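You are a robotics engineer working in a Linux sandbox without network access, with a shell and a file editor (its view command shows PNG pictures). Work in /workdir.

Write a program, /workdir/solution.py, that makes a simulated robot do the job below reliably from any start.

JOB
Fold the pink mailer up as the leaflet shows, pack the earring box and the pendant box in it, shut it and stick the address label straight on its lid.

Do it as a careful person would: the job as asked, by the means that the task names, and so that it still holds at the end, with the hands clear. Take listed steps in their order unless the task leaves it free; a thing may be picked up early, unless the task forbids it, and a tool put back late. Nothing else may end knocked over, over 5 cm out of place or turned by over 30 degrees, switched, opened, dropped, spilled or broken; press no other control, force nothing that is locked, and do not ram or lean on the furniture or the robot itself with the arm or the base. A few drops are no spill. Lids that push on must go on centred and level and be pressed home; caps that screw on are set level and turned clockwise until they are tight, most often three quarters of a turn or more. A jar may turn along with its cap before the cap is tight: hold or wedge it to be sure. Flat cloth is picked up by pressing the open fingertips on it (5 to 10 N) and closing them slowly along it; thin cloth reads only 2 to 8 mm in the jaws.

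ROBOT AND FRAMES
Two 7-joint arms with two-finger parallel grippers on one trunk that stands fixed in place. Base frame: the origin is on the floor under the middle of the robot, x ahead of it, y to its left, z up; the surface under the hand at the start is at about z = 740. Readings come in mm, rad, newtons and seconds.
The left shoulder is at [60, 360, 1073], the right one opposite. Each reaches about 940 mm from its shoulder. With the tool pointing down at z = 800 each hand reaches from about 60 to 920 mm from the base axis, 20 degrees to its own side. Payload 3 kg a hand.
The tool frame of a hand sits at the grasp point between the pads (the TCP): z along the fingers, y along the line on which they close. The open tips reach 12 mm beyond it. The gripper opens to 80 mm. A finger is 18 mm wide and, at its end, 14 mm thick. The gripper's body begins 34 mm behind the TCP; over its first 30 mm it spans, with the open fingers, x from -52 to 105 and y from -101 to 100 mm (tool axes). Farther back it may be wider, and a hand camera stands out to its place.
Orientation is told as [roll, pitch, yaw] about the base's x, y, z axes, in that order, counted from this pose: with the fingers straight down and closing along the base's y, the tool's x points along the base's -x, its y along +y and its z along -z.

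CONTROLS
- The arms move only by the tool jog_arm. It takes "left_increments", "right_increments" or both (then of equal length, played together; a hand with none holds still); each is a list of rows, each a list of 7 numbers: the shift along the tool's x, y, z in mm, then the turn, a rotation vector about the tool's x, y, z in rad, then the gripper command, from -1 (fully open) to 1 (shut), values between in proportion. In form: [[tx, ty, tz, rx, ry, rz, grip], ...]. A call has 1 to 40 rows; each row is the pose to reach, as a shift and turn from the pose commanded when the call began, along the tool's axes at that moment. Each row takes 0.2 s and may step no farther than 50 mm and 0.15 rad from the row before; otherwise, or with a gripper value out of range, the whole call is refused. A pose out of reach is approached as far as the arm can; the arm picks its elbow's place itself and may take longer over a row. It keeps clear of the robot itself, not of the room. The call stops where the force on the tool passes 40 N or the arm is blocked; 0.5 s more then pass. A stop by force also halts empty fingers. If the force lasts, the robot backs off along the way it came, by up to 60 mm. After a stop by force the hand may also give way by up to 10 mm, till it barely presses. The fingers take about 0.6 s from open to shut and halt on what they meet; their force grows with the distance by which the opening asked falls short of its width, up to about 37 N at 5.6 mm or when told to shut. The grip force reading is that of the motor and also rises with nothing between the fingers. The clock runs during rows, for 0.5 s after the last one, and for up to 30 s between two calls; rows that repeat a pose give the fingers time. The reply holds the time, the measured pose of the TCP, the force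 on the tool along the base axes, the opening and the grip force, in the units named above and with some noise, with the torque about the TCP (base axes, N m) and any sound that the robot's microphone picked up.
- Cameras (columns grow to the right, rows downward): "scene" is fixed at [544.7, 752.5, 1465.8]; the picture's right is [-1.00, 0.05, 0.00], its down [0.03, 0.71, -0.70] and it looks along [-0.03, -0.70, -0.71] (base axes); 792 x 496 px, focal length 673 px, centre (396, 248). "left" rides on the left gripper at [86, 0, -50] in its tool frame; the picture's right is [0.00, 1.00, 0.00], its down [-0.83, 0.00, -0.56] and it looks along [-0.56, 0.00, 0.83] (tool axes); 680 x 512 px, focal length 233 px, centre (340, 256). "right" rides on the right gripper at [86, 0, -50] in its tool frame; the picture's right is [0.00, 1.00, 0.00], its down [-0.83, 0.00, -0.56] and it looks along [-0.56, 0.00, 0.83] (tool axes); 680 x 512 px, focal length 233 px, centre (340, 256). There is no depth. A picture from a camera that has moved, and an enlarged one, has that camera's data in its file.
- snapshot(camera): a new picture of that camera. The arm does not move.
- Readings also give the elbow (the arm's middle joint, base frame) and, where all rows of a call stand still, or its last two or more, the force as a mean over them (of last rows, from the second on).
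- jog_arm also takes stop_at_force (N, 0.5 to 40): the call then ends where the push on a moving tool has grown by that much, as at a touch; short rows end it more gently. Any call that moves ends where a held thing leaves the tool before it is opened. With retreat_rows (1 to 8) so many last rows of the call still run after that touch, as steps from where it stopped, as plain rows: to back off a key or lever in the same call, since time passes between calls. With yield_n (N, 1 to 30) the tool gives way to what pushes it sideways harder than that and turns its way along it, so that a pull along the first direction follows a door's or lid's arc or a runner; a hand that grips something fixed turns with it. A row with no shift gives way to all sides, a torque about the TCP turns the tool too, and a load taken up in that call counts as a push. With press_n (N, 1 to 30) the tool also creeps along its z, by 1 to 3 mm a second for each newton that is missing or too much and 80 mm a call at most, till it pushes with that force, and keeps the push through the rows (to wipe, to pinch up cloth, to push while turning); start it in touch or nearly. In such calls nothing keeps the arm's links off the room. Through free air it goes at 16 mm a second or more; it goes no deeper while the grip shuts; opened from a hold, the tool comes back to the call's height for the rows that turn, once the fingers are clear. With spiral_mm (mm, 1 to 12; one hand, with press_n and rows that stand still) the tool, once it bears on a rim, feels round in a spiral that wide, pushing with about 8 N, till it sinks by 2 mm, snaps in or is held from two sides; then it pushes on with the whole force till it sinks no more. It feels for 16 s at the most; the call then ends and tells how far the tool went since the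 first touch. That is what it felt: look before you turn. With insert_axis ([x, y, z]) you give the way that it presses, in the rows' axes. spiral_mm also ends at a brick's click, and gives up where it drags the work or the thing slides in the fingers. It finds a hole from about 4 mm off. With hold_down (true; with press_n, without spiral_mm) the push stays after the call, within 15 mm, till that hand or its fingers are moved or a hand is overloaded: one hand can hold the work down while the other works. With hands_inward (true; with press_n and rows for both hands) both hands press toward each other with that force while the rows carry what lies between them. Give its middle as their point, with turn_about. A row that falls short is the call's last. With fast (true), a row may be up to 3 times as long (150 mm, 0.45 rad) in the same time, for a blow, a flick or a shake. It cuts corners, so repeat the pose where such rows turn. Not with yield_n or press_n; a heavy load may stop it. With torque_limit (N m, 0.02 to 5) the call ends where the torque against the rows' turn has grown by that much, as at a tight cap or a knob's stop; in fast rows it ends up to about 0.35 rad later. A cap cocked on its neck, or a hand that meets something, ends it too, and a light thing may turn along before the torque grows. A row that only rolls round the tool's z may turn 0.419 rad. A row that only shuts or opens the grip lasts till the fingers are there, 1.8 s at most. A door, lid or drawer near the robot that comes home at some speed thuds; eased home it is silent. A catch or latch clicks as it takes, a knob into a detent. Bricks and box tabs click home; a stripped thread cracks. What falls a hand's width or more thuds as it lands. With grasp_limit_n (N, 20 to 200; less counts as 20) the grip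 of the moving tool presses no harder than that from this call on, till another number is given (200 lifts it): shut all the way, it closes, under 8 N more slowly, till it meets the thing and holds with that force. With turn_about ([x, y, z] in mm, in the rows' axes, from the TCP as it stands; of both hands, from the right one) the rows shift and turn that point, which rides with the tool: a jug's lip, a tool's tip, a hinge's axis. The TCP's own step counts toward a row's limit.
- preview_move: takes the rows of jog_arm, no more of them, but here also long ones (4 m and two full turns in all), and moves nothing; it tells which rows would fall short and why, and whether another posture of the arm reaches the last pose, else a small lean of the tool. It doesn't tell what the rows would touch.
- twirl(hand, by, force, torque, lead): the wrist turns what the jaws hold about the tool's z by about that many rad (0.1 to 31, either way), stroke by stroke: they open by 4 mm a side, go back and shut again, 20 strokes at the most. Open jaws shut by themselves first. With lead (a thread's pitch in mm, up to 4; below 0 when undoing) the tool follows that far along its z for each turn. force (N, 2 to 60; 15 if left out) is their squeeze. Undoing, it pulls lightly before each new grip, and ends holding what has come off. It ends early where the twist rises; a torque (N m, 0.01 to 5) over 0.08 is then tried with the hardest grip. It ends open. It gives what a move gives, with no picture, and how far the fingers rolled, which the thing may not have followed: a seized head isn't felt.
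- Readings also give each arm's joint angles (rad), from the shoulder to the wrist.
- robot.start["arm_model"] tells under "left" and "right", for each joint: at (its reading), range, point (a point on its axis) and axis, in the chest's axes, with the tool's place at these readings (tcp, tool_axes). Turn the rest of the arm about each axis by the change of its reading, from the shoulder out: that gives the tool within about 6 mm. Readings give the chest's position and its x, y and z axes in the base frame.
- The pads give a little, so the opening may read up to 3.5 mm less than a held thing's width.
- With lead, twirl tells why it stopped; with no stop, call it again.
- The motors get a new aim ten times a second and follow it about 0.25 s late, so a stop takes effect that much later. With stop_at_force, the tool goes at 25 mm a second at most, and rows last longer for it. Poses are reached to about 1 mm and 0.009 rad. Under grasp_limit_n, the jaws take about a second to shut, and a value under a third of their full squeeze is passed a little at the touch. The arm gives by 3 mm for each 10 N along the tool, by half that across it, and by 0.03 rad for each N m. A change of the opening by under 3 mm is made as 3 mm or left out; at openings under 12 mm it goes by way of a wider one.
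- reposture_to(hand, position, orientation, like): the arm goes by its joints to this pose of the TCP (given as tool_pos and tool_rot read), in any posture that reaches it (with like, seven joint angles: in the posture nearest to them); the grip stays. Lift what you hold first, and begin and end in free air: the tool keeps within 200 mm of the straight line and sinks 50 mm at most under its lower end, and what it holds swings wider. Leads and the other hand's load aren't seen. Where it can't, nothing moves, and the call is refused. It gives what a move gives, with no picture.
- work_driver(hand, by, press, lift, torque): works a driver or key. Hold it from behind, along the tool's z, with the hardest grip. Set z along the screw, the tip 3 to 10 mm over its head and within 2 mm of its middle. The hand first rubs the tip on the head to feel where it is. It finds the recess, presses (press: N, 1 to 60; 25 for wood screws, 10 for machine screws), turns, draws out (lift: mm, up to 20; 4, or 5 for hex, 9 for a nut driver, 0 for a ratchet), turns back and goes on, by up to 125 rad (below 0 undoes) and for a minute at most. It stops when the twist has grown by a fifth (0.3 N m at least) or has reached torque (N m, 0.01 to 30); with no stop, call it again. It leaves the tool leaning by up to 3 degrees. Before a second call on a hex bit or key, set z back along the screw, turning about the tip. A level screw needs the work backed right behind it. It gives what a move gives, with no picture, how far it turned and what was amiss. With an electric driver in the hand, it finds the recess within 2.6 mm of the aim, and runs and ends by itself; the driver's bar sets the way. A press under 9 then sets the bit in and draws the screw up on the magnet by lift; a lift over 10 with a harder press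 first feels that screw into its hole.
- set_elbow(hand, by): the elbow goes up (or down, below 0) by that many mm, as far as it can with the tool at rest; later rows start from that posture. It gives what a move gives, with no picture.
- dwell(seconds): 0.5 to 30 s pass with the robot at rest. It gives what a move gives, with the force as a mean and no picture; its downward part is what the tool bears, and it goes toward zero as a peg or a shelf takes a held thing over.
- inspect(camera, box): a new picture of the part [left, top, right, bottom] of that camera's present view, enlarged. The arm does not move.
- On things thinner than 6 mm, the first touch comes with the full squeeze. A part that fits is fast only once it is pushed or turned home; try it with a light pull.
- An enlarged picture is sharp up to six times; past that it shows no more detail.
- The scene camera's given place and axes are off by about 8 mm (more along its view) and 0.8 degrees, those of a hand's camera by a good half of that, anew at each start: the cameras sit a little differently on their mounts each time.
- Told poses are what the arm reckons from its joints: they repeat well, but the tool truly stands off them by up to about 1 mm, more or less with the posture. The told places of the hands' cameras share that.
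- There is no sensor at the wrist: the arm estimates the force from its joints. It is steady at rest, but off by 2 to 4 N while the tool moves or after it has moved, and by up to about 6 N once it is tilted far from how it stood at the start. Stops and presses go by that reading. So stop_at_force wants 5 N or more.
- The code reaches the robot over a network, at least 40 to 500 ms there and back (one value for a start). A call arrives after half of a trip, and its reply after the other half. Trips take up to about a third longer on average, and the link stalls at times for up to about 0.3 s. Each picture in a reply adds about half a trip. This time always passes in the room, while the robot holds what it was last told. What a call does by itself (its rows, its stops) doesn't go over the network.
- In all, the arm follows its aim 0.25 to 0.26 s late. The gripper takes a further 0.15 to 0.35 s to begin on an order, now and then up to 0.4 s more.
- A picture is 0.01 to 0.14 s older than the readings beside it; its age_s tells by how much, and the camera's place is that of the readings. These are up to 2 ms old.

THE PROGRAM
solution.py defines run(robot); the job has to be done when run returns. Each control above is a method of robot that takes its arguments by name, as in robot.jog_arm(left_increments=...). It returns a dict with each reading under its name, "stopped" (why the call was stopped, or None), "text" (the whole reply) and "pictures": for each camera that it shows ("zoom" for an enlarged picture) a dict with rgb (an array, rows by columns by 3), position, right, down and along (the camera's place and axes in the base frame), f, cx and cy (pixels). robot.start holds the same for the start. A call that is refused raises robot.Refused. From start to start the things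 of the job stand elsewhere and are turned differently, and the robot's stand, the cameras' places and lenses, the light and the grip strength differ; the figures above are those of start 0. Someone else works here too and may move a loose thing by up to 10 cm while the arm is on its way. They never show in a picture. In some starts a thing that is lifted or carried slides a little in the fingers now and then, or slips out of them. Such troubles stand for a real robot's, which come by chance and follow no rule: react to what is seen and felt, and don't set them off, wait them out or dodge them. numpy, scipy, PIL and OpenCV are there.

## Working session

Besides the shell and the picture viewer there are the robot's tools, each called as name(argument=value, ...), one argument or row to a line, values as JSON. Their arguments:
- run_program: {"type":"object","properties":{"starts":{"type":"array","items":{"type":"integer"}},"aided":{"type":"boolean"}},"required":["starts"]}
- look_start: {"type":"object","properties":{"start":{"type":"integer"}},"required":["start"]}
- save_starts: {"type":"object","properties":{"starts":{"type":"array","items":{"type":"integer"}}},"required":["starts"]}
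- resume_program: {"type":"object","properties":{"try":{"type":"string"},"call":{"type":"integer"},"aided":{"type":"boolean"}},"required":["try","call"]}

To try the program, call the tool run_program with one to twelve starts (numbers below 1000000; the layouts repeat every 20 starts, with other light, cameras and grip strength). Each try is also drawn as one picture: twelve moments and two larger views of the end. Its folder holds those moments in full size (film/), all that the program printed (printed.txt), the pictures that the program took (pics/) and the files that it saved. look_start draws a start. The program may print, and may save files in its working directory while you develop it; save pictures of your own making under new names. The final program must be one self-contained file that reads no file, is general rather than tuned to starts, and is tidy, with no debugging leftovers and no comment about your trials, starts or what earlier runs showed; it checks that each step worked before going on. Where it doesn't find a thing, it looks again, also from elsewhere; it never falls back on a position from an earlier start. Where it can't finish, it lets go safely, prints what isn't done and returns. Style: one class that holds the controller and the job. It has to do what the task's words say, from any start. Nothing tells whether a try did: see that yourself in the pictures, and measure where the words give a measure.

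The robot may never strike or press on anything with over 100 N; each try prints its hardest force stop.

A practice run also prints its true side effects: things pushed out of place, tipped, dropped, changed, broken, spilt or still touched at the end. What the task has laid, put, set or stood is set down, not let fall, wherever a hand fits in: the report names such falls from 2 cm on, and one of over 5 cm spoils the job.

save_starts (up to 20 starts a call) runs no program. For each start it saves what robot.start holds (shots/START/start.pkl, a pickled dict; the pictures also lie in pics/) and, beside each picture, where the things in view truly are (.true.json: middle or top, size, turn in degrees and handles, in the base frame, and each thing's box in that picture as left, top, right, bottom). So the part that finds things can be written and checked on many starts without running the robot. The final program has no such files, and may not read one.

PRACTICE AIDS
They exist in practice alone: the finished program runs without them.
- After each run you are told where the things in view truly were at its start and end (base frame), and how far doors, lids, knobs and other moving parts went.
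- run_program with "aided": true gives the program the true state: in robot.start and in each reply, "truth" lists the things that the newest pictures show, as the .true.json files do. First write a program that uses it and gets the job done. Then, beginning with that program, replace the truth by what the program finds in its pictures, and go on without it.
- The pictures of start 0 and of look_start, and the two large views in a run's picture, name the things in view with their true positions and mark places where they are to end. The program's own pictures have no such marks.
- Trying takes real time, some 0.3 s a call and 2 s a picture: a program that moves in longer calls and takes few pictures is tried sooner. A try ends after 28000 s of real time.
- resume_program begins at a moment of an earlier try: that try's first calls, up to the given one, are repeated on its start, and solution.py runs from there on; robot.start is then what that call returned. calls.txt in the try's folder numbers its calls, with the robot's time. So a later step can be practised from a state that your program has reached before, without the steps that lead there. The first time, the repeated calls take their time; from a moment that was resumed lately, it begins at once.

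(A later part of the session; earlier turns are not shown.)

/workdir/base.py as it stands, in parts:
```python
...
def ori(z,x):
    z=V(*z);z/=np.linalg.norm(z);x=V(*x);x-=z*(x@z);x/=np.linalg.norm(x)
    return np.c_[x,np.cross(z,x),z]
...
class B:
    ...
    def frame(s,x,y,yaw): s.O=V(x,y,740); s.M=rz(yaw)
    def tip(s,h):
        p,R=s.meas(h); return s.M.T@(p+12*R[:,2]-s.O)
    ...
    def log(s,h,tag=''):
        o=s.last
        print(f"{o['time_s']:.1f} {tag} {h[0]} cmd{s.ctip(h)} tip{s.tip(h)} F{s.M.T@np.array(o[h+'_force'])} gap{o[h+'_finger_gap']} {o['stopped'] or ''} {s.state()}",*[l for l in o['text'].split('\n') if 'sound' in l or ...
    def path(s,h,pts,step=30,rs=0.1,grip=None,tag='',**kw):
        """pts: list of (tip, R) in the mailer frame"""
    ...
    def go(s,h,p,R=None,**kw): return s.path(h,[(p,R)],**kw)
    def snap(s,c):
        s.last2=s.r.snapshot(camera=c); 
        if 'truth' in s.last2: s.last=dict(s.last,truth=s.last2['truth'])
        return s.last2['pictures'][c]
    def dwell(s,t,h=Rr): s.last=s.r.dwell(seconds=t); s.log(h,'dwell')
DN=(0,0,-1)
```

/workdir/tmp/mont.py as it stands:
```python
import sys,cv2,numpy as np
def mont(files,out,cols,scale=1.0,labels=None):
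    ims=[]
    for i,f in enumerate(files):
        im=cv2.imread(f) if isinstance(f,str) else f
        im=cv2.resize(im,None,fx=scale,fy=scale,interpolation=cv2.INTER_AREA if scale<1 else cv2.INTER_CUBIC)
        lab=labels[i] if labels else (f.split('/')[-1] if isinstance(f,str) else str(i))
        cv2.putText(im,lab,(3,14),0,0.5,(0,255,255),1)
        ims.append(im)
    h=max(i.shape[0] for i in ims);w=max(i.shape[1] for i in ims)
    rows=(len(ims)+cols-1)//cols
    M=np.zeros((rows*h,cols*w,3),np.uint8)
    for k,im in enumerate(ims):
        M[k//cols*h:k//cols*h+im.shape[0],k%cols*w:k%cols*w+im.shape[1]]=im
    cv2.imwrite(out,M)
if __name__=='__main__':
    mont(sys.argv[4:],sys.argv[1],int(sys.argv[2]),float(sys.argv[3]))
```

run_program(
  starts=[17],
  aided=true,
)

```text
start 17: the program ran to its end; ended at 37 s after 27 calls; force stops 0; side effects: order box is still touched; picture: runs/004_start17/film.png
truly, at the start (base frame, mm): pink mailer middle [478.0, -8.0, 741.0], turned -93.0 degrees; earring box middle [499.0, 317.0, 760.0], turned -87.0 degrees; pink mailer inside top [482.0, -8.0, 743.0], turned -93.0 degrees; pendant box middle [609.0, 323.0, 760.0], turned -87.0 degrees; address label middle [530.0, -325.0, 815.0], turned -87.0 degrees; order board middle [559.0, 320.0, 745.0], turned -87.0 degrees; label feeder middle [573.0, -323.0, 777.0], turned -87.0 degrees; pink mailer right lid wing middle [642.0, -110.0, 741.0], turned to 0.0 degrees (shut 90.0, open 0.0); pink mailer right back ear middle [557.0, -115.0, 741.0], turned to 0.0 degrees (shut 90.0, open 0.0); pink mailer left inner wall middle [486.0, 173.0, 741.0], turned to 0.0 degrees (shut 90.0, open 0.0); pink mailer right inner wall middle [470.0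, -189.0, 741.0], turned to 0.0 degrees (shut 90.0, open 0.0); pink mailer right wall top middle [472.0, -156.0, 741.0], turned to 0.0 degrees (shut 90.0, open 0.0); pink mailer right outer wall middle [473.0, -122.0, 741.0], turned to -0.0 degrees (shut 90.0, open 0.0); pink mailer lid middle [645.0, -15.0, 741.0], turned to -0.0 degrees (shut 90.0, open 0.0); pink mailer left wall top middle [485.0, 140.0, 741.0], turned to 0.0 degrees (shut 90.0, open 0.0); pink mailer back wall middle [563.0, -12.0, 741.0], turned to -0.0 degrees (shut 90.0, open 0.0)
truly, at the end (base frame, mm): pink mailer middle [478.0, -8.0, 741.0], turned -93.0 degrees; earring box middle [499.0, 317.0, 760.0], turned -87.0 degrees; pink mailer inside top [482.0, -9.0, 743.0], turned -93.0 degrees; pendant box middle [609.0, 323.0, 760.0], turned -87.0 degrees; address label middle [530.0, -325.0, 815.0], turned -87.0 degrees; pink mailer right inner wall middle [470.0, -189.0, 742.0], turned to -0.0 degrees (shut 90.0, open 0.0); pink mailer right wall top middle [472.0, -156.0, 742.0], turned to -0.0 degrees (shut 90.0, open 0.0); pink mailer left outer wall middle [483.0, 105.0, 742.0], turned to 0.0 degrees (shut 90.0, open 0.0); pink mailer front wall middle [394.0, -5.0, 742.0], turned to 0.0 degrees (shut 90.0, open 0.0); pink mailer back wall middle [563.0, -12.0, 741.0], turned to 0.0 degrees (shut 90.0, open 0.0); pink mailer right outer wall middle [473.0, -122.0, 742.0], turned to 0.0 degrees (shut 90.0, open 0.0); pink mailer left back ear middle [566.0, 92.0, 742.0], turned to 0.0 degrees (shut 90.0, open 0.0); pink mailer left front ear middle [400.0, 99.0, 742.0], turned to 0.0 degrees (shut 90.0, open 0.0); pink mailer left wall top middle [485.0, 139.0, 742.0], turned to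 -0.0 degrees (shut 90.0, open 0.0); pink mailer right front ear middle [391.0, -108.0, 742.0], turned to 0.0 degrees (shut 90.0, open 0.0); pink mailer right back ear middle [557.0, -116.0, 742.0], turned to 0.0 degrees (shut 90.0, open 0.0)
truly, parts that move: pink mailer right lid wing turns from 90 (shut) to 0 (open) degrees: 0 at the start, 0 to 0 on the way, 0 at the end; pink mailer right back ear turns from 90 (shut) to 0 (open) degrees: 0 at the start, 0 to 0 on the way, 0 at the end; pink mailer left inner wall turns from 90 (shut) to 0 (open) degrees: 0 at the start, 0 to 0 on the way, -0 at the end; pink mailer right inner wall turns from 90 (shut) to 0 (open) degrees: 0 at the start, 0 to 0 on the way, -0 at the end; pink mailer right wall top turns from 90 (shut) to 0 (open) degrees: 0 at the start, 0 to 0 on the way, -0 at the end; pink mailer right outer wall turns from 90 (shut) to 0 (open) degrees: -0 at the start, -0 to -0 on the way, 0 at the end; pink mailer lid turns from 90 (shut) to 0 (open) degrees: -0 at the start, -0 to -0 on the way, -0 at the end; pink mailer left wall top turns from 90 (shut) to 0 (open) degrees: 0 at the start, 0 to 0 on the way, -0 at the end
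right hand): the force on the tool changed by as much as was asked; the commanded pose now lies on the row's line, as far along as the tool got
15.5 dwell r cmd[234.7  -0.1  19.8] tip[234.3  -0.2  20.2] F[-1.8 -1.5  1.5] gap0.0  M=[478.0, -8.0, 741.0],-93.0,0
16.3  r cmd[235.   -0.   21.2] tip[234.8  -0.5  20.9] F[-3.3 -1.1 -0.6] gap0.0  M=[478.0, -8.0, 741.0],-93.0,0
20.3  l cmd[-30.  -0.  60.] tip[-29.4   0.3  60. ] F[-0.4 -1.1  0.6] gap0.0  M=[478.0, -8.0, 741.0],-93.0,0
21.2  l cmd[-30.  -0.   6.] tip[-30.1   0.5   5.6] F[-0.4 -2.3  1. ] gap0.0  M=[478.0, -8.0, 741.0],-93.0,0
22.0  l cmd[-30.    0.3   3.1] tip[-30.    0.3   3.1] F[-0.9 -3.   5.1] gap0.0  M=[478.0, -8.0, 741.0],-93.0,0
time_s: 22.0
left_tool_pos: [479.7, 21.9, 755.1]
left_tool_rot: [0.004, 0.002, -0.045]
left_force: [-3.0, 1.0, 5.1]
left_still pressing with: 15
left_moment: [0.07, -0.06, 0.22]
left_finger_gap: 0.0
left_finger_force: 33.8
left_joint angles: [1.086, 0.62, -0.351, 2.189, 0.513, 0.417, 0.274]
left_elbow: [200.0, 155.0, 1285.0]
right_tool_pos: [466.5, -242.5, 773.1]
right_tool_rot: [0.002, 0.005, 1.533]
right_force: [-0.8, 3.1, -0.4]
right_moment: [-0.13, 0.02, 0.33]
right_finger_gap: 0.0
right_finger_force: 34.4
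right_joint angles: [0.12, 0.349, 0.115, 2.608, -0.227, 0.194, -1.08]
right_elbow: [243.1, -328.0, 1341.9]
left joints allow a turn about the tool's z of: [5.061, -2.094]
chest position: [-0.1, -0.0, 1073.0]
chest axes: [[1.0, 0.0, 0.0001], [0.0, 1.0, -0.0001], [-0.0001, 0.0001, 1.0]]
23.6 dwell l cmd[-30.    0.3   3.1] tip[-29.9   0.4   3. ] F[-3.6 -5.5 14. ] gap0.0  M=[478.0, -8.0, 741.0],-92.0,0
29.3  r cmd[210.   -0.   21.2] tip[210.8  -0.2  21.8] F[0.5 0.6 0.4] gap0.0  M=[478.0, -8.0, 741.0],-93.0,0
30.3 dwell r cmd[210.   -0.   21.2] tip[210.9  -0.2  21.8] F[0.5 0.6 0.4] gap0.0  M=[478.0, -8.0, 741.0],-93.0,0
31.3  r cmd[210.9   0.   23.2] tip[210.7  -0.4  22.9] F[0.2 0.3 0. ] gap0.0  M=[478.0, -8.0, 741.0],-93.0,0
32.3  r cmd[210.9  -0.   25.2] tip[211.5   0.1  25.5] F[-0.2  0.6 -0.3] gap0.0  M=[478.0, -8.0, 741.0],-93.0,0
33.5  r cmd[210.6   0.   29.2] tip[211.6  -0.6  28.9] F[-0.3  0.3 -1.3] gap0.0  M=[478.0, -8.0, 741.0],-93.0,0
34.6  r cmd[210.2  -0.   33.2] tip[210.9   0.1  33.6] F[ 0.1 -0.3 -1. ] gap0.0  M=[478.0, -8.0, 741.0],-93.0,0
35.8  r cmd[209.7   0.   37.2] tip[209.8  -0.   37.3] F[-0.2 -0.5  0. ] gap0.0  M=[478.0, -8.0, 741.0],-93.0,0
37.0  r cmd[208.9   0.   41.2] tip[209.7  -0.4  41. ] F[-0.4 -0.  -0.5] gap0.0  M=[478.0, -8.0, 741.0],-93.0,0
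```

```bash
cd /workdir; head -32 runs/004_start17/printed.txt | cut -c1-300 | grep -v -e joint -e elbow -e chest -e moment; ls runs/004_start17/pics | grep png;  python3 tmp/mont.py tmp/m.png 2 1 runs/004_start17/pics/*zoom.png
```

```text
2.4  r cmd[130.   0. 130.] tip[129.6   0.2 130.1] F[ 0.  -0.2  0.6] gap0.0  M=[478.0, -8.0, 741.0],-93.0,0
6.4  l cmd[-60.   0. 120.] tip[-58.9   0.4 119.7] F[ 0.6 -0.9  0.3] gap80.0  M=[478.0, -8.0, 741.0],-93.0,0
10.3  r cmd[130.   0. 130.] tip[129.8  -0.  130.1] F[0.7 0.  1.4] gap20.0  M=[478.0, -8.0, 741.0],-93.0,0
11.4 dwell r cmd[130.   0. 130.] tip[129.6  -0.  130.2] F[0.7 0.  1.4] gap20.0  M=[478.0, -8.0, 741.0],-93.0,0
13.4  r cmd[235.  -0.  20.] tip[234.2  -0.4  20.2] F[-2.7 -1.7  1.4] gap0.0  M=[478.0, -8.0, 741.0],-93.0,0
14.4  r cmd[234.7  -0.1  19.8] tip[234.7  -0.1  19.8] F[-1.4 -1.7  2.9] gap0.0 stopped in row 2 (right hand): the force on the tool changed by as much as was asked; the commanded pose now lies on the row's line, as far along as the tool got M=[478.0, -8.0, 741.0],-93.0,0
time_s: 14.4
left_tool_pos: [481.3, 57.8, 870.2]
left_tool_rot: [-0.002, -0.524, -1.614]
left_force: [-0.2, -0.1, 2.1]
left_finger_gap: 80.0
left_finger_force: 0.2
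right_tool_pos: [466.8, -242.4, 771.8]
right_tool_rot: [-0.007, 0.005, 1.529]
right_force: [-1.6, 1.5, 2.9]
right_finger_gap: 0.0
right_finger_force: 35.5
stopped in row 2 (right hand): the force on the tool changed by as much as was asked; the commanded pose now lies on the row's line, as far along as the tool got
15.5 dwell r cmd[234.7  -0.1  19.8] tip[234.3  -0.2  20.2] F[-1.8 -1.5  1.5] gap0.0  M=[478.0, -8.0, 741.0],-93.0,0
16.3  r cmd[235.   -0.   21.2] tip[234.8  -0.5  20.9] F[-3.3 -1.1 -0.6] gap0.0  M=[478.0, -8.0, 741.0],-93.0,0
20.3  l cmd[-30.  -0.  60.] tip[-29.4   0.3  60. ] F[-0.4 -1.1  0.6] gap0.0  M=[478.0, -8.0, 741.0],-93.0,0
21.2  l cmd[-30.  -0.   6.] tip[-30.1   0.5   5.6] F[-0.4 -2.3  1. ] gap0.0  M=[478.0, -8.0, 741.0],-93.0,0
22.0  l cmd[-30.    0.3   3.1] tip[-30.    0.3   3.1] F[-0.9 -3.   5.1] gap0.0  M=[478.0, -8.0, 741.0],-93.0,0
000_left.png
000_right.png
000_scene.png
004_left.png
005_zoom.png
009_left.png
010_zoom.png
020_right.png
031_right.png
032_left.png
```

View /workdir/tmp/m.png

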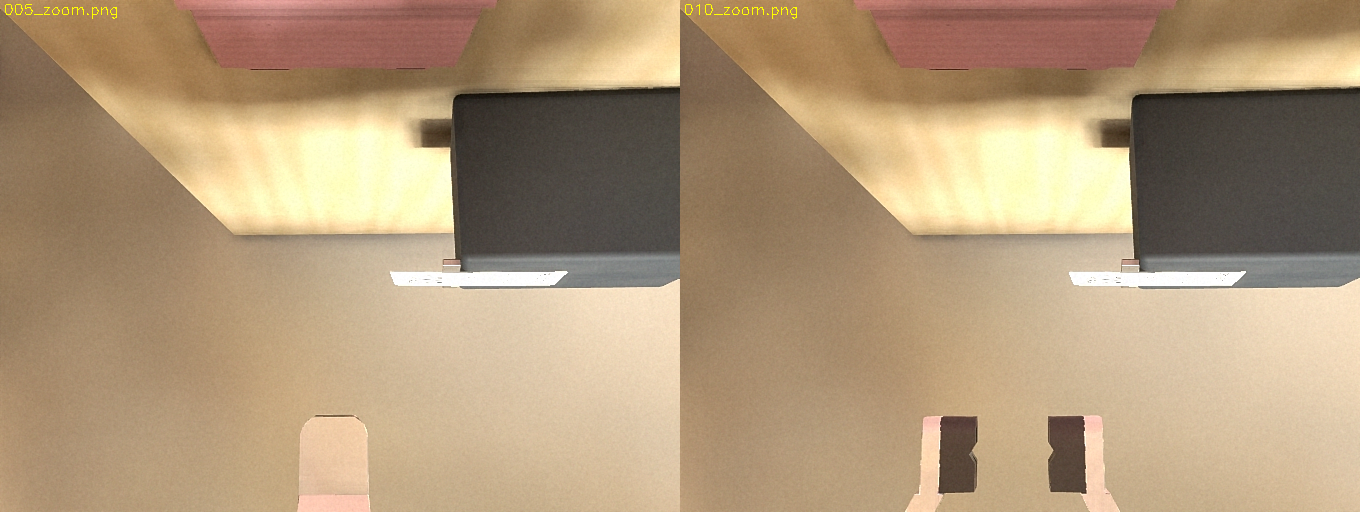

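```bash
cd /workdir; cat > /tmp/x.py <<'E'
def run(robot):
    b=B(robot); b.frame(478,-8,-92.7)
    b.go(Rr,(30,0,100),ori(DN,(0,-1,0)),grip=1)
    b.go(Rr,(30,0,6))
    o=b.go(Rr,(30,0,6),press_n=20,hold_down=True)
    b.go(L,(-230,0,130),ori(DN,(-1,0,0)),grip=1)
    b.go(L,(-230,0,5))
    o=b.go(L,(-230,0,5),press_n=6)
    b.dwell(.5,L)
    z=b.tip(L)[2]+0.7
    b.go(L,(-230,0,z))
    b.snap(L)
    for u in (-223,-221,-220,-219):
        b.go(L,(u,0,z),step=2)
    for dz in (2,4,8,12,16,20,30):
        b.go(L,(u+dz*dz/2/100,0,z+dz),step=2)
    b.snap(L)
E
cat base.py /tmp/x.py > solution.py
```

```text
(no output)
```

run_program(
  starts=[17],
  aided=true,
)

```text
start 17: the program ran to its end; ended at 25 s after 21 calls; force stops 0; side effects: order box is still touched; picture: runs/005_start17/film.png
truly, at the start (base frame, mm): pink mailer middle [478.0, -8.0, 741.0], turned -93.0 degrees; earring box middle [499.0, 317.0, 760.0], turned -87.0 degrees; pink mailer inside top [482.0, -8.0, 743.0], turned -93.0 degrees; pendant box middle [609.0, 323.0, 760.0], turned -87.0 degrees; address label middle [530.0, -325.0, 815.0], turned -87.0 degrees; order board middle [559.0, 320.0, 745.0], turned -87.0 degrees; label feeder middle [573.0, -323.0, 777.0], turned -87.0 degrees; pink mailer right lid wing middle [642.0, -110.0, 741.0], turned to 0.0 degrees (shut 90.0, open 0.0); pink mailer right back ear middle [557.0, -115.0, 741.0], turned to 0.0 degrees (shut 90.0, open 0.0); pink mailer left inner wall middle [486.0, 173.0, 741.0], turned to 0.0 degrees (shut 90.0, open 0.0); pink mailer right inner wall middle [470.0, -189.0, 741.0], turned to 0.0 degrees (shut 90.0, open 0.0); pink mailer right wall top middle [472.0, -156.0,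 741.0], turned to 0.0 degrees (shut 90.0, open 0.0); pink mailer right outer wall middle [473.0, -122.0, 741.0], turned to -0.0 degrees (shut 90.0, open 0.0); pink mailer lid middle [645.0, -15.0, 741.0], turned to -0.0 degrees (shut 90.0, open 0.0); pink mailer left wall top middle [485.0, 140.0, 741.0], turned to 0.0 degrees (shut 90.0, open 0.0); pink mailer back wall middle [563.0, -12.0, 741.0], turned to -0.0 degrees (shut 90.0, open 0.0)
truly, at the end (base frame, mm): pink mailer middle [478.0, -8.0, 741.0], turned -92.0 degrees; earring box middle [499.0, 317.0, 760.0], turned -87.0 degrees; pink mailer inside top [482.0, -8.0, 743.0], turned -92.0 degrees; pendant box middle [609.0, 323.0, 760.0], turned -87.0 degrees; address label middle [530.0, -325.0, 815.0], turned -87.0 degrees; pink mailer left inner wall middle [486.0, 173.0, 741.0], turned to -0.0 degrees (shut 90.0, open 0.0); pink mailer left wall top middle [485.0, 140.0, 741.0], turned to -0.0 degrees (shut 90.0, open 0.0); pink mailer right outer wall middle [473.0, -122.0, 741.0], turned to 0.0 degrees (shut 90.0, open 0.0); pink mailer front wall middle [394.0, -4.0, 742.0], turned to 0.0 degrees (shut 90.0, open 0.0); pink mailer back wall middle [563.0, -12.0, 741.0], turned to 0.0 degrees (shut 90.0, open 0.0); pink mailer left outer wall middle [483.0, 106.0, 741.0], turned to 0.0 degrees (shut 90.0, open 0.0); pink mailer right back ear middle [557.0, -115.0, 742.0], turned to 0.0 degrees (shut 90.0, open 0.0); pink mailer right front ear middle [391.0, -108.0, 742.0], turned to 0.0 degrees (shut 90.0, open 0.0); pink mailer right wall top middle [472.0, -156.0, 741.0], turned to -0.0 degrees (shut 90.0, open 0.0); order board middle [559.0, 320.0, 745.0], turned -87.0 degrees; pink mailer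 left back ear middle [566.0, 92.0, 742.0], turned to 0.0 degrees (shut 90.0, open 0.0)
truly, parts that move: pink mailer right lid wing turns from 90 (shut) to 0 (open) degrees: 0 at the start, 0 to 0 on the way, 0 at the end; pink mailer right back ear turns from 90 (shut) to 0 (open) degrees: 0 at the start, 0 to 0 on the way, 0 at the end; pink mailer left inner wall turns from 90 (shut) to 0 (open) degrees: 0 at the start, 0 to 0 on the way, -0 at the end; pink mailer right inner wall turns from 90 (shut) to 0 (open) degrees: 0 at the start, 0 to 0 on the way, -0 at the end; pink mailer right wall top turns from 90 (shut) to 0 (open) degrees: 0 at the start, 0 to 0 on the way, -0 at the end; pink mailer right outer wall turns from 90 (shut) to 0 (open) degrees: -0 at the start, -0 to -0 on the way, 0 at the end; pink mailer lid turns from 90 (shut) to 0 (open) degrees: -0 at the start, -0 to -0 on the way, 0 at the end; pink mailer left wall top turns from 90 (shut) to 0 (open) degrees: 0 at the start, 0 to 0 on the way, -0 at the end
2.6  r cmd[ 30.   0. 100.] tip[ 29.9  -0.5 100. ] F[0.6 0.8 0.1] gap0.0  M=[478.0, -8.0, 741.0],-93.0,0
4.0  r cmd[30.  0.  6.] tip[29.6  0.1  6.4] F[ 0.1  0.4 -0.2] gap0.0  M=[478.0, -8.0, 741.0],-93.0,0
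4.8  r cmd[30.1  0.   3.1] tip[30.1  0.   3.1] F[ 1.4 -1.   7.3] gap0.0  M=[478.0, -8.0, 741.0],-93.0,0
8.7  l cmd[-230.    0.  130.] tip[-229.2   -0.2  129.8] F[ 0.5 -1.9  0.3] gap0.0  M=[478.0, -8.0, 741.0],-93.0,0
10.3  l cmd[-230.    0.    5.] tip[-229.4   -0.1    5.3] F[ 0.6 -2.   2.9] gap0.0  M=[478.0, -8.0, 741.0],-93.0,0
11.1  l cmd[-229.8   -0.5    4.3] tip[-229.8   -0.5    4.3] F[0.5 0.9 1.8] gap0.0  M=[478.0, -8.0, 741.0],-93.0,0
12.3 dwell l cmd[-229.8   -0.5    4.3] tip[-229.8   -0.6    4.3] F[0.5 0.9 1.9] gap0.0  M=[478.0, -8.0, 741.0],-93.0,0
13.1  l cmd[-230.    0.    5.] tip[-229.7    0.7    4.6] F[ 0.6 -1.6  1. ] gap0.0  M=[478.0, -8.0, 741.0],-93.0,0
14.6  l cmd[-223.    0.    5.] tip[-223.5    0.4    5.2] F[-0.6 -1.4  0.5] gap0.0  M=[478.0, -8.0, 741.0],-92.0,0
15.4  l cmd[-221.    0.    5.] tip[-221.1   -0.2    4.4] F[ 0.4 -1.5  1.5] gap0.0  M=[478.0, -8.0, 741.0],-92.0,0
16.1  l cmd[-220.   -0.    5.] tip[-220.6    0.5    4.7] F[ 0.4 -0.7 -0.5] gap0.0  M=[478.0, -8.0, 741.0],-92.0,0
16.9  l cmd[-219.   -0.    5.] tip[-218.7    0.2    5. ] F[ 0.6 -1.5 -0.3] gap0.0  M=[478.0, -8.0, 741.0],-92.0,0
17.9  l cmd[-219.    0.    7.] tip[-219.    -0.1    6.3] F[ 0.8 -3.  -0.4] gap0.0  M=[478.0, -8.0, 741.0],-92.0,0
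18.9  l cmd[-218.9   -0.     9. ] tip[-219.     1.2    9.1] F[ 0.1 -2.1  2.3] gap0.0  M=[478.0, -8.0, 741.0],-92.0,0
20.0  l cmd[-218.7    0.    13. ] tip[-218.8   -0.1   13.1] F[ 0.6 -0.6 -1.1] gap0.0  M=[478.0, -8.0, 741.0],-92.0,0
21.2  l cmd[-218.3   -0.    17. ] tip[-218.1    0.5   17.4] F[-0.1 -1.8 -0.5] gap0.0  M=[478.0, -8.0, 741.0],-92.0,0
22.4  l cmd[-217.7    0.    21. ] tip[-217.1    0.5   20.5] F[-1.2 -1.7  0.4] gap0.0  M=[478.0, -8.0, 741.0],-92.0,0
23.6  l cmd[-217.   -0.   25.] tip[-216.9    0.5   24.5] F[ 0.3 -1.8  0.4] gap0.0  M=[478.0, -8.0, 741.0],-92.0,0
25.3  l cmd[-214.5    0.    35. ] tip[-214.5    0.5   34.8] F[ 0.3 -2.2  0. ] gap0.0  M=[478.0, -8.0, 741.0],-92.0,0
```

```bash
cd /workdir; sed -i 's/^L,Rr=/LOG=open("log.txt","w")\ndef print(*a): LOG.write(" ".join(map(str,a))+"\\n"); LOG.flush()\nL,Rr=/' base.py; cat > /tmp/x.py <<'E'
def run(robot):
    b=B(robot); b.frame(478,-8,-92.7)
    b.go(Rr,(30,0,100),ori(DN,(0,-1,0)),grip=1)
    b.go(Rr,(30,0,6))
    for z in (3,2,1,0,-1,-2,-3): b.go(Rr,(30,0,z))
    b.go(L,(-230,0,130),ori(DN,(-1,0,0)),grip=1)
    b.go(L,(-230,0,5))
    for z in (2,1,0,-1,-2,-3,0.7): b.go(L,(-230,0,z))
    b.snap(L)
    for u in (-223,-221,-220,-219,-218):
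        b.go(L,(u,0,z),step=2)
    for dz in (2,4,8,12,16,20,30):
        b.go(L,(u+dz*dz/2/100,0,z+dz),step=2)
    b.snap(L)
E
cat base.py /tmp/x.py > solution.py; cat > lg <<'E'
#!/bin/bash
d=$(ls -d /workdir/runs/*/ | sort | tail -1); echo $d; cat $d/log.txt | sed -e 's/M=\[\([0-9]*\)\.0, \(-*[0-9]*\)\.0, \([0-9]*\)\.0\],\(-*[0-9]*\)\.0/M=\1,\2,\3,\4/' -e 's/  */ /g' | cut -c1-${1:-220}
E
chmod +x lg
```

```text
(no output)
```

run_program(
  starts=[17],
  aided=true,
)

```text
start 17: the program ran to its end; ended at 34 s after 32 calls; force stops 0; side effects: order box is still touched; picture: runs/006_start17/film.png
truly, at the start (base frame, mm): pink mailer middle [478.0, -8.0, 741.0], turned -93.0 degrees; earring box middle [499.0, 317.0, 760.0], turned -87.0 degrees; pink mailer inside top [482.0, -8.0, 743.0], turned -93.0 degrees; pendant box middle [609.0, 323.0, 760.0], turned -87.0 degrees; address label middle [530.0, -325.0, 815.0], turned -87.0 degrees; order board middle [559.0, 320.0, 745.0], turned -87.0 degrees; label feeder middle [573.0, -323.0, 777.0], turned -87.0 degrees; pink mailer right lid wing middle [642.0, -110.0, 741.0], turned to 0.0 degrees (shut 90.0, open 0.0); pink mailer right back ear middle [557.0, -115.0, 741.0], turned to 0.0 degrees (shut 90.0, open 0.0); pink mailer left inner wall middle [486.0, 173.0, 741.0], turned to 0.0 degrees (shut 90.0, open 0.0); pink mailer right inner wall middle [470.0, -189.0, 741.0], turned to 0.0 degrees (shut 90.0, open 0.0); pink mailer right wall top middle [472.0, -156.0, 741.0], turned to 0.0 degrees (shut 90.0, open 0.0); pink mailer right outer wall middle [473.0, -122.0, 741.0], turned to -0.0 degrees (shut 90.0, open 0.0); pink mailer lid middle [645.0, -15.0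, 741.0], turned to -0.0 degrees (shut 90.0, open 0.0); pink mailer left wall top middle [485.0, 140.0, 741.0], turned to 0.0 degrees (shut 90.0, open 0.0); pink mailer back wall middle [563.0, -12.0, 741.0], turned to -0.0 degrees (shut 90.0, open 0.0)
truly, at the end (base frame, mm): pink mailer middle [478.0, -8.0, 741.0], turned -92.0 degrees; earring box middle [499.0, 317.0, 760.0], turned -87.0 degrees; pink mailer inside top [482.0, -8.0, 743.0], turned -92.0 degrees; pendant box middle [609.0, 323.0, 760.0], turned -87.0 degrees; address label middle [530.0, -325.0, 815.0], turned -87.0 degrees; pink mailer left inner wall middle [486.0, 173.0, 744.0], turned to 0.9 degrees (shut 90.0, open 0.0); pink mailer left wall top middle [485.0, 140.0, 742.0], turned to 1.1 degrees (shut 90.0, open 0.0); pink mailer right outer wall middle [473.0, -122.0, 741.0], turned to 0.0 degrees (shut 90.0, open 0.0); pink mailer back wall middle [563.0, -12.0, 741.0], turned to 0.0 degrees (shut 90.0, open 0.0); pink mailer front wall middle [394.0, -4.0, 742.0], turned to 0.0 degrees (shut 90.0, open 0.0); pink mailer left outer wall middle [483.0, 106.0, 742.0], turned to 0.5 degrees (shut 90.0, open 0.0); pink mailer right back ear middle [557.0, -115.0, 742.0], turned to 0.0 degrees (shut 90.0, open 0.0); pink mailer right front ear middle [391.0, -108.0, 742.0], turned to 0.0 degrees (shut 90.0, open 0.0); pink mailer right wall top middle [472.0, -156.0, 742.0], turned to -0.0 degrees (shut 90.0, open 0.0); order board middle [559.0, 320.0, 745.0], turned -87.0 degrees; pink mailer left back ear middle [566.0, 92.0, 742.0], turned to 0.0 degrees (shut 90.0, open 0.0)
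truly, parts that move: pink mailer right lid wing turns from 90 (shut) to 0 (open) degrees: 0 at the start, 0 to 0 on the way, 0 at the end; pink mailer right back ear turns from 90 (shut) to 0 (open) degrees: 0 at the start, 0 to 0 on the way, 0 at the end; pink mailer left inner wall turns from 90 (shut) to 0 (open) degrees: 0 at the start, 0 to 0.9 on the way, 0.9 at the end; pink mailer right inner wall turns from 90 (shut) to 0 (open) degrees: 0 at the start, 0 to 0 on the way, -0 at the end; pink mailer right wall top turns from 90 (shut) to 0 (open) degrees: 0 at the start, 0 to 0 on the way, -0 at the end; pink mailer right outer wall turns from 90 (shut) to 0 (open) degrees: -0 at the start, -0 to -0 on the way, 0 at the end; pink mailer lid turns from 90 (shut) to 0 (open) degrees: -0 at the start, -0 to -0 on the way, -0 at the end; pink mailer left wall top turns from 90 (shut) to 0 (open) degrees: 0 at the start, 0 to 1.1 on the way, 1.1 at the end
```

```bash
/workdir/lg
```

```text
/workdir/runs/006_start17/
2.6 r cmd[ 30. 0. 100.] tip[ 30.6 -0.2 100.6] F[0.6 0.9 0.6] gap0.0 M=478,-8,741,-93,0
4.1 r cmd[30. 0. 6.] tip[30.3 0.3 6.1] F[-0.4 0.6 -0.7] gap0.0 M=478,-8,741,-93,0
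4.9 r cmd[30. 0. 3.] tip[30.6 0.2 3.4] F[-0.7 0.3 -0.3] gap0.0 M=478,-8,741,-93,0
5.7 r cmd[30. 0. 2.] tip[30.5 0.3 3.2] F[-0.6 0.2 1.4] gap0.0 M=478,-8,741,-93,0
6.5 r cmd[30. 0. 1.] tip[30.5 0.3 3.1] F[ 0.3 -0.8 4.6] gap0.0 M=478,-8,741,-93,0
7.2 r cmd[30. 0. 0.] tip[30.5 0.3 3.1] F[ 1. -1.5 7. ] gap0.0 M=478,-8,741,-93,0
8.0 r cmd[30. 0. -1.] tip[30.5 0.3 3.1] F[ 1.6 -2.3 9.7] gap0.0 M=478,-8,741,-93,0
8.8 r cmd[30. 0. -2.] tip[30.5 0.3 3. ] F[ 2.3 -3.1 12.1] gap0.0 M=478,-8,741,-93,0
9.5 r cmd[30. 0. -3.] tip[30.5 0.4 3. ] F[ 3. -3.7 14.4] gap0.0 M=478,-8,741,-93,0
13.5 l cmd[-230. 0. 130.] tip[-229.3 -0.5 130.1] F[-2.5 -2.2 2.8] gap0.0 M=478,-8,741,-93,0
15.1 l cmd[-230. 0. 5.] tip[-229.2 -0.2 5.2] F[-0.2 -0.8 0.9] gap0.0 M=478,-8,741,-92,0
15.9 l cmd[-230. 0. 2.] tip[-229.8 -0.3 1.9] F[-1.4 -0.2 1.1] gap0.0 M=478,-8,741,-92,0
16.6 l cmd[-230. 0. 1.] tip[-229.8 -0.2 1.3] F[ 0.7 -1.2 3.2] gap0.0 M=478,-8,741,-92,0
17.4 l cmd[-230. 0. 0.] tip[-229.3 -0.2 0.1] F[ 1.3 -1.7 1.4] gap0.0 M=478,-8,741,-92,0
18.2 l cmd[-230. 0. -1.] tip[-229.4 -0.1 0.1] F[ 3.1 -2.8 2.6] gap0.0 M=478,-8,741,-92,0
19.0 l cmd[-230. 0. -2.] tip[-229.5 -0.1 0.1] F[ 1.4 -2.7 5.6] gap0.0 M=478,-8,741,-92,0
19.8 l cmd[-230. 0. -3.] tip[-229.5 -0.1 0.1] F[ 1. -3.6 8.2] gap0.0 M=478,-8,741,-92,0
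20.5 l cmd[-230. 0. 0.7] tip[-229.6 -0.4 0.1] F[ 0.8 -2.1 0.3] gap0.0 M=478,-8,741,-92,0
22.0 l cmd[-223. 0. 0.7] tip[-222.7 0. 0.9] F[-0. -1.1 -0.8] gap0.0 M=478,-8,741,-92,0
22.8 l cmd[-221. 0. 0.7] tip[-221.2 0.1 0.9] F[-1.2 0. 0.1] gap0.0 M=478,-8,741,-92,0
23.7 l cmd[-220. -0. 0.7] tip[-219.7 0.1 0.5] F[ 0.5 0.1 -0.1] gap0.0 M=478,-8,741,-92,0
24.5 l cmd[-219. -0. 0.7] tip[-219.2 0.3 0.6] F[-1.1 0.3 -0.5] gap0.0 M=478,-8,741,-92,0
25.2 l cmd[-218. -0. 0.7] tip[-219.2 0.1 0.7] F[-4. -0.5 -0.6] gap0.0 M=478,-8,741,-92,0
26.2 l cmd[-218. 0. 2.7] tip[-219. -0. 2.4] F[-3.7 -1. 0.3] gap0.0 M=478,-8,741,-92,0 low=1
27.2 l cmd[-217.9 -0. 4.7] tip[-219.2 0.1 4.6] F[-4.5 -0.8 -0.3] gap0.0 M=478,-8,741,-92,0 low=2
28.4 l cmd[-217.7 0. 8.7] tip[-217.2 0.1 8.9] F[-0.2 -2.5 0.8] gap0.0 M=478,-8,741,-92,0 liw=1 lwt=1
29.6 l cmd[-217.3 -0. 12.7] tip[-217. 0.4 12.5] F[ 0.7 -0.8 1.7] gap0.0 M=478,-8,741,-92,0 liw=1 lwt=1
30.7 l cmd[-216.7 0. 16.7] tip[-216.3 0.3 16.8] F[ 1.2 -2.7 -0.8] gap0.0 M=478,-8,741,-92,0 liw=1 lwt=1
31.9 l cmd[-216. 0. 20.7] tip[-216.3 -0.2 21. ] F[-0.1 -0.5 -0.3] gap0.0 M=478,-8,741,-92,0 liw=1 lwt=1
33.7 l cmd[-213.5 -0. 30.7] tip[-213.8 -0.1 30.5] F[ 1.3 -2.4 1.1] gap0.0 M=478,-8,741,-92,0 liw=1 lwt=1
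```

```bash
cd /workdir; cat > /tmp/x.py <<'E'
def run(robot):
    b=B(robot); b.frame(478,-8,-92.5)
    b.go(Rr,(50,0,100),ori(DN,(0,-1,0)),grip=1)
    b.path(Rr,[((50,0,6),None),((50,0,-6),None)])
    b.go(L,(-230,0,130),ori(DN,(-1,0,0)),grip=1)
    b.go(L,(-230,0,0.3))
    b.snap(L)
    u=-216.5
    b.go(L,(u,0,0.3),step=3)
    for dz in (2,4,6,8,12,16,20,30,40):
        b.go(L,(u+127-np.sqrt(127**2-dz**2),0,dz),step=2)
    b.snap(L)
    b.go(L,(u-15,0,40))
    b.dwell(2,L)
    b.snap(L)
E
cat base.py /tmp/x.py > solution.py
```

```text
(no output)
```

run_program(
  starts=[17],
  aided=true,
)

```text
start 17: the program ran to its end; ended at 26 s after 19 calls; force stops 1, the hardest at 65 N; side effects: order box is still touched; picture: runs/007_start17/film.png
truly, at the start (base frame, mm): pink mailer middle [478.0, -8.0, 741.0], turned -93.0 degrees; earring box middle [499.0, 317.0, 760.0], turned -87.0 degrees; pink mailer inside top [482.0, -8.0, 743.0], turned -93.0 degrees; pendant box middle [609.0, 323.0, 760.0], turned -87.0 degrees; address label middle [530.0, -325.0, 815.0], turned -87.0 degrees; order board middle [559.0, 320.0, 745.0], turned -87.0 degrees; label feeder middle [573.0, -323.0, 777.0], turned -87.0 degrees; pink mailer right lid wing middle [642.0, -110.0, 741.0], turned to 0.0 degrees (shut 90.0, open 0.0); pink mailer right back ear middle [557.0, -115.0, 741.0], turned to 0.0 degrees (shut 90.0, open 0.0); pink mailer left inner wall middle [486.0, 173.0, 741.0], turned to 0.0 degrees (shut 90.0, open 0.0); pink mailer right inner wall middle [470.0, -189.0, 741.0], turned to 0.0 degrees (shut 90.0, open 0.0); pink mailer right wall top middle [472.0, -156.0, 741.0], turned to 0.0 degrees (shut 90.0, open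 0.0); pink mailer right outer wall middle [473.0, -122.0, 741.0], turned to -0.0 degrees (shut 90.0, open 0.0); pink mailer lid middle [645.0, -15.0, 741.0], turned to -0.0 degrees (shut 90.0, open 0.0); pink mailer left wall top middle [485.0, 140.0, 741.0], turned to 0.0 degrees (shut 90.0, open 0.0); pink mailer back wall middle [563.0, -12.0, 741.0], turned to -0.0 degrees (shut 90.0, open 0.0)
truly, at the end (base frame, mm): pink mailer middle [480.0, -10.0, 742.0], turned -92.0 degrees; earring box middle [499.0, 317.0, 760.0], turned -87.0 degrees; pink mailer inside top [484.0, -11.0, 743.0], turned -92.0 degrees; pendant box middle [609.0, 323.0, 760.0], turned -87.0 degrees; address label middle [530.0, -325.0, 815.0], turned -87.0 degrees; pink mailer right outer wall middle [475.0, -124.0, 742.0], turned to 0.0 degrees (shut 90.0, open 0.0); pink mailer left inner wall middle [486.0, 171.0, 742.0], turned to -0.0 degrees (shut 90.0, open 0.0); pink mailer front wall middle [395.0, -7.0, 742.0], turned to 0.0 degrees (shut 90.0, open 0.0); pink mailer back wall middle [564.0, -14.0, 742.0], turned to -0.0 degrees (shut 90.0, open 0.0); pink mailer right front ear middle [392.0, -111.0, 742.0], turned to 0.0 degrees (shut 90.0, open 0.0); pink mailer left wall top middle [485.0, 137.0, 742.0], turned to -0.0 degrees (shut 90.0, open 0.0); pink mailer right wall top middle [474.0, -158.0, 742.0], turned to -0.0 degrees (shut 90.0, open 0.0); pink mailer right back ear middle [559.0, -117.0, 742.0], turned to 0.0 degrees (shut 90.0, open 0.0); order board middle [559.0, 320.0, 745.0], turned -87.0 degrees; pink mailer left outer wall middle [484.0, 104.0, 742.0], turned to 0.0 degrees (shut 90.0, open 0.0); pink mailer right inner wall middle [473.0, -191.0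, 742.0], turned to -0.0 degrees (shut 90.0, open 0.0)
truly, parts that move: pink mailer right lid wing turns from 90 (shut) to 0 (open) degrees: 0 at the start, 0 to 0 on the way, 0 at the end; pink mailer right back ear turns from 90 (shut) to 0 (open) degrees: 0 at the start, 0 to 0 on the way, 0 at the end; pink mailer left inner wall turns from 90 (shut) to 0 (open) degrees: 0 at the start, 0 to 0 on the way, -0 at the end; pink mailer right inner wall turns from 90 (shut) to 0 (open) degrees: 0 at the start, 0 to 0 on the way, -0 at the end; pink mailer right wall top turns from 90 (shut) to 0 (open) degrees: 0 at the start, 0 to 0 on the way, -0 at the end; pink mailer right outer wall turns from 90 (shut) to 0 (open) degrees: -0 at the start, -0 to -0 on the way, 0 at the end; pink mailer lid turns from 90 (shut) to 0 (open) degrees: -0 at the start, -0 to -0 on the way, 0 at the end; pink mailer left wall top turns from 90 (shut) to 0 (open) degrees: 0 at the start, 0 to 0 on the way, -0 at the end
```

```bash
/workdir/lg
```

```text
/workdir/runs/007_start17/
2.6 r cmd[ 50. -0. 100.] tip[50.2 0. 99.6] F[0.5 1. 0.2] gap0.0 M=478,-8,741,-93,0
4.3 r cmd[49.9 0.2 3.2] tip[49.9 0.2 3.2] F[-0.9 1.2 1.3] gap0.0 stopped in row 5 (right hand): the force on the tool passed its limit at 65 N (the readings are from after the stop); the commanded pose is now the measure
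8.3 l cmd[-230. 0. 130.] tip[-229.9 -0.3 129.3] F[-0.1 -1.6 0.6] gap0.0 M=478,-8,742,-93,0
9.8 l cmd[-230. 0. 0.3] tip[-230.3 0.1 0.7] F[-1.6 -1.9 2.8] gap0.0 M=479,-8,742,-93,0
11.5 l cmd[-216.5 0. 0.3] tip[-216.5 0.3 0.3] F[-1.3 -2.7 0.6] gap0.0 M=479,-11,742,-92,0
12.3 l cmd[-216.5 -0. 2. ] tip[-216.9 0. 1.6] F[-0.8 -1.2 0.5] gap0.0 M=479,-11,741,-92,0
13.3 l cmd[-216.4 -0. 4. ] tip[-216.6 0.1 3.8] F[-0.9 -1.4 0. ] gap0.0 M=479,-11,742,-92,0
14.3 l cmd[-216.4 0. 6. ] tip[-216.6 -0.1 5.9] F[ 0.4 -0.4 -0.1] gap0.0 M=479,-11,742,-92,0
15.2 l cmd[-216.2 -0. 8. ] tip[-216.9 -0.1 7.5] F[ 0. -1.1 -0.1] gap0.0 M=479,-11,741,-92,0
16.4 l cmd[-215.9 -0. 12. ] tip[-216.5 0.4 11.6] F[ 1.8 -0. -0.2] gap0.0 M=479,-11,742,-92,0
17.6 l cmd[-215.5 -0. 16. ] tip[-215.6 0.1 15.7] F[ 1.3 -2. -1.5] gap0.0 M=479,-11,742,-92,0
18.8 l cmd[-214.9 -0. 20. ] tip[-215.6 0.1 19.8] F[ 0.3 -1.4 0.4] gap0.0 M=479,-11,742,-92,0
20.7 l cmd[-212.9 -0. 30. ] tip[-213.1 -0.1 29.7] F[ 1.4 -0.7 0.6] gap0.0 M=479,-10,742,-92,0
22.5 l cmd[-210. 0. 40.] tip[-210.2 -0.2 40.2] F[-1.3 -3.8 2.3] gap0.0 M=479,-10,742,-92,0
23.4 l cmd[-231.5 -0. 40. ] tip[-231.4 -0.4 39.9] F[ 1. -1.3 0.4] gap0.0 M=479,-10,742,-92,0
25.9 dwell l cmd[-231.5 -0. 40. ] tip[-231.6 -0.1 39.9] F[ 1.8 -0.5 1.5] gap0.0 M=480,-10,742,-92,0
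```

```bash
cd /workdir; cat > /tmp/x.py <<'E'
def run(robot):
    b=B(robot); b.frame(478,-8,-92.5)
    b.go(Rr,(50,0,100),ori(DN,(0,-1,0)),grip=1)
    b.go(Rr,(50,0,7)); b.go(Rr,(50,0,-5),step=1.5)
    b.go(L,(-230,0,130),ori(DN,(-1,0,0)),grip=1)
    b.go(L,(-230,0,5)); b.go(L,(-230,0,0.3),step=2)
    b.snap(L)
    u=-216.5
    b.go(L,(u,0,0.3),step=2)
    for dz in (2,4,6,8,12,16,20,30,40):
        b.go(L,(u+127-np.sqrt(127**2-dz**2),0,dz),step=2)
    b.snap(L)
    b.go(L,(u-15,0,40))
    b.dwell(2,L)
    b.snap(L)
E
cat base.py /tmp/x.py > solution.py
```

```text
(no output)
```

run_program(
  starts=[17],
  aided=true,
)

```text
start 17: the program ran to its end; ended at 29 s after 21 calls; force stops 0; side effects: order box is still touched; picture: runs/008_start17/film.png
truly, at the start (base frame, mm): pink mailer middle [478.0, -8.0, 741.0], turned -93.0 degrees; earring box middle [499.0, 317.0, 760.0], turned -87.0 degrees; pink mailer inside top [482.0, -8.0, 743.0], turned -93.0 degrees; pendant box middle [609.0, 323.0, 760.0], turned -87.0 degrees; address label middle [530.0, -325.0, 815.0], turned -87.0 degrees; order board middle [559.0, 320.0, 745.0], turned -87.0 degrees; label feeder middle [573.0, -323.0, 777.0], turned -87.0 degrees; pink mailer right lid wing middle [642.0, -110.0, 741.0], turned to 0.0 degrees (shut 90.0, open 0.0); pink mailer right back ear middle [557.0, -115.0, 741.0], turned to 0.0 degrees (shut 90.0, open 0.0); pink mailer left inner wall middle [486.0, 173.0, 741.0], turned to 0.0 degrees (shut 90.0, open 0.0); pink mailer right inner wall middle [470.0, -189.0, 741.0], turned to 0.0 degrees (shut 90.0, open 0.0); pink mailer right wall top middle [472.0, -156.0, 741.0], turned to 0.0 degrees (shut 90.0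, open 0.0); pink mailer right outer wall middle [473.0, -122.0, 741.0], turned to -0.0 degrees (shut 90.0, open 0.0); pink mailer lid middle [645.0, -15.0, 741.0], turned to -0.0 degrees (shut 90.0, open 0.0); pink mailer left wall top middle [485.0, 140.0, 741.0], turned to 0.0 degrees (shut 90.0, open 0.0); pink mailer back wall middle [563.0, -12.0, 741.0], turned to -0.0 degrees (shut 90.0, open 0.0)
truly, at the end (base frame, mm): pink mailer middle [479.0, -8.0, 741.0], turned -92.0 degrees; earring box middle [499.0, 317.0, 760.0], turned -87.0 degrees; pink mailer inside top [483.0, -8.0, 743.0], turned -92.0 degrees; pendant box middle [609.0, 323.0, 760.0], turned -87.0 degrees; address label middle [530.0, -325.0, 815.0], turned -87.0 degrees; pink mailer right outer wall middle [474.0, -122.0, 742.0], turned to 0.0 degrees (shut 90.0, open 0.0); pink mailer left inner wall middle [486.0, 173.0, 744.0], turned to 1.2 degrees (shut 90.0, open 0.0); pink mailer left wall top middle [485.0, 140.0, 742.0], turned to 1.2 degrees (shut 90.0, open 0.0); pink mailer right wall top middle [472.0, -156.0, 742.0], turned to -0.0 degrees (shut 90.0, open 0.0); pink mailer back wall middle [563.0, -12.0, 741.0], turned to 0.0 degrees (shut 90.0, open 0.0); pink mailer front wall middle [394.0, -4.0, 742.0], turned to 0.0 degrees (shut 90.0, open 0.0); pink mailer right back ear middle [557.0, -115.0, 742.0], turned to 0.0 degrees (shut 90.0, open 0.0); pink mailer right front ear middle [391.0, -108.0, 742.0], turned to 0.0 degrees (shut 90.0, open 0.0); pink mailer left outer wall middle [484.0, 106.0, 742.0], turned to 0.4 degrees (shut 90.0, open 0.0); order board middle [559.0, 320.0, 745.0], turned -87.0 degrees; pink mailer right inner wall middle [471.0, -189.0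, 742.0], turned to -0.0 degrees (shut 90.0, open 0.0)
truly, parts that move: pink mailer right lid wing turns from 90 (shut) to 0 (open) degrees: 0 at the start, 0 to 0 on the way, 0 at the end; pink mailer right back ear turns from 90 (shut) to 0 (open) degrees: 0 at the start, 0 to 0 on the way, 0 at the end; pink mailer left inner wall turns from 90 (shut) to 0 (open) degrees: 0 at the start, 0 to 1.2 on the way, 1.2 at the end; pink mailer right inner wall turns from 90 (shut) to 0 (open) degrees: 0 at the start, 0 to 0 on the way, -0 at the end; pink mailer right wall top turns from 90 (shut) to 0 (open) degrees: 0 at the start, 0 to 0 on the way, -0 at the end; pink mailer right outer wall turns from 90 (shut) to 0 (open) degrees: -0 at the start, -0 to -0 on the way, 0 at the end; pink mailer lid turns from 90 (shut) to 0 (open) degrees: -0 at the start, -0 to -0 on the way, -0 at the end; pink mailer left wall top turns from 90 (shut) to 0 (open) degrees: 0 at the start, 0 to 1.2 on the way, 1.2 at the end
```

```bash
/workdir/lg
```

```text
/workdir/runs/008_start17/
2.6 r cmd[ 50. -0. 100.] tip[50.2 0. 99.6] F[0.5 1. 0.2] gap0.0 M=478,-8,741,-93,0
4.0 r cmd[50. -0. 7.] tip[50.4 -0.4 7. ] F[ 0.2 0.2 -0.4] gap0.0 M=478,-8,741,-93,0
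6.2 r cmd[50. -0. -5.] tip[50.1 0.1 3.1] F[ 4.9 -6.2 19.5] gap0.0 M=478,-8,741,-93,0
10.1 l cmd[-230. 0. 130.] tip[-229.8 0.1 129.2] F[ 0.8 -0.9 0.6] gap0.0 M=478,-8,741,-93,0
11.7 l cmd[-230. 0. 5.] tip[-229.7 -0.1 5.7] F[ 1.3 -1.5 0.9] gap0.0 M=478,-8,741,-92,0
12.9 l cmd[-230. 0. 0.3] tip[-229.6 -0.7 0. ] F[ 0.7 -2.4 5.2] gap0.0 M=478,-8,741,-92,0
15.0 l cmd[-216.5 0. 0.3] tip[-219.3 -0.1 0.3] F[-7.9 -3. 0.1] gap0.0 M=478,-8,741,-92,0
15.7 l cmd[-216.5 -0. 2. ] tip[-219.2 -0.1 1.3] F[-8.2 -2.7 -0.7] gap0.0 M=478,-8,741,-93,0
16.7 l cmd[-216.4 -0. 4. ] tip[-219.2 -0.2 3.3] F[-5.7 -2.4 2.3] gap0.0 M=478,-8,741,-93,0 low=1
17.7 l cmd[-216.4 0. 6. ] tip[-219. -0.3 5.7] F[-7.2 -0.4 0.4] gap0.0 M=478,-8,741,-93,0 low=2
18.7 l cmd[-216.2 -0. 8. ] tip[-219.3 -0.2 7.5] F[-7.3 -1.4 -0.1] gap0.0 M=478,-8,741,-93,0 low=3 lwt=1
19.9 l cmd[-215.9 -0. 12. ] tip[-215.8 0. 11.7] F[ 1.2 -2. 0.6] gap0.0 M=478,-8,741,-93,0 liw=1 lwt=1
21.0 l cmd[-215.5 -0. 16. ] tip[-215.5 -0.6 16.1] F[ 1.8 -0. 0.9] gap0.0 M=478,-8,741,-93,0 liw=1 lwt=1
22.2 l cmd[-214.9 -0. 20. ] tip[-214.5 -0.1 20.7] F[-0.7 -2.4 -0.4] gap0.0 M=478,-8,741,-92,0 liw=1 lwt=1
24.0 l cmd[-212.9 -0. 30. ] tip[-212.9 0.4 30.1] F[-0. -1.3 0.9] gap0.0 M=478,-8,741,-92,0 liw=1 lwt=1
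25.8 l cmd[-210. 0. 40.] tip[-209.8 -0.6 40.3] F[-0.7 -3.2 -0.5] gap0.0 M=479,-8,741,-92,0 liw=1 lwt=1
26.7 l cmd[-231.5 -0. 40. ] tip[-231.1 -0.3 39.6] F[-0.3 -2.4 1.4] gap0.0 M=479,-8,741,-92,0 liw=1 lwt=1
29.2 dwell l cmd[-231.5 -0. 40. ] tip[-231.3 -0.2 39.7] F[-0.2 -2. 3. ] gap0.0 M=479,-8,741,-92,0 liw=1 lwt=1
```

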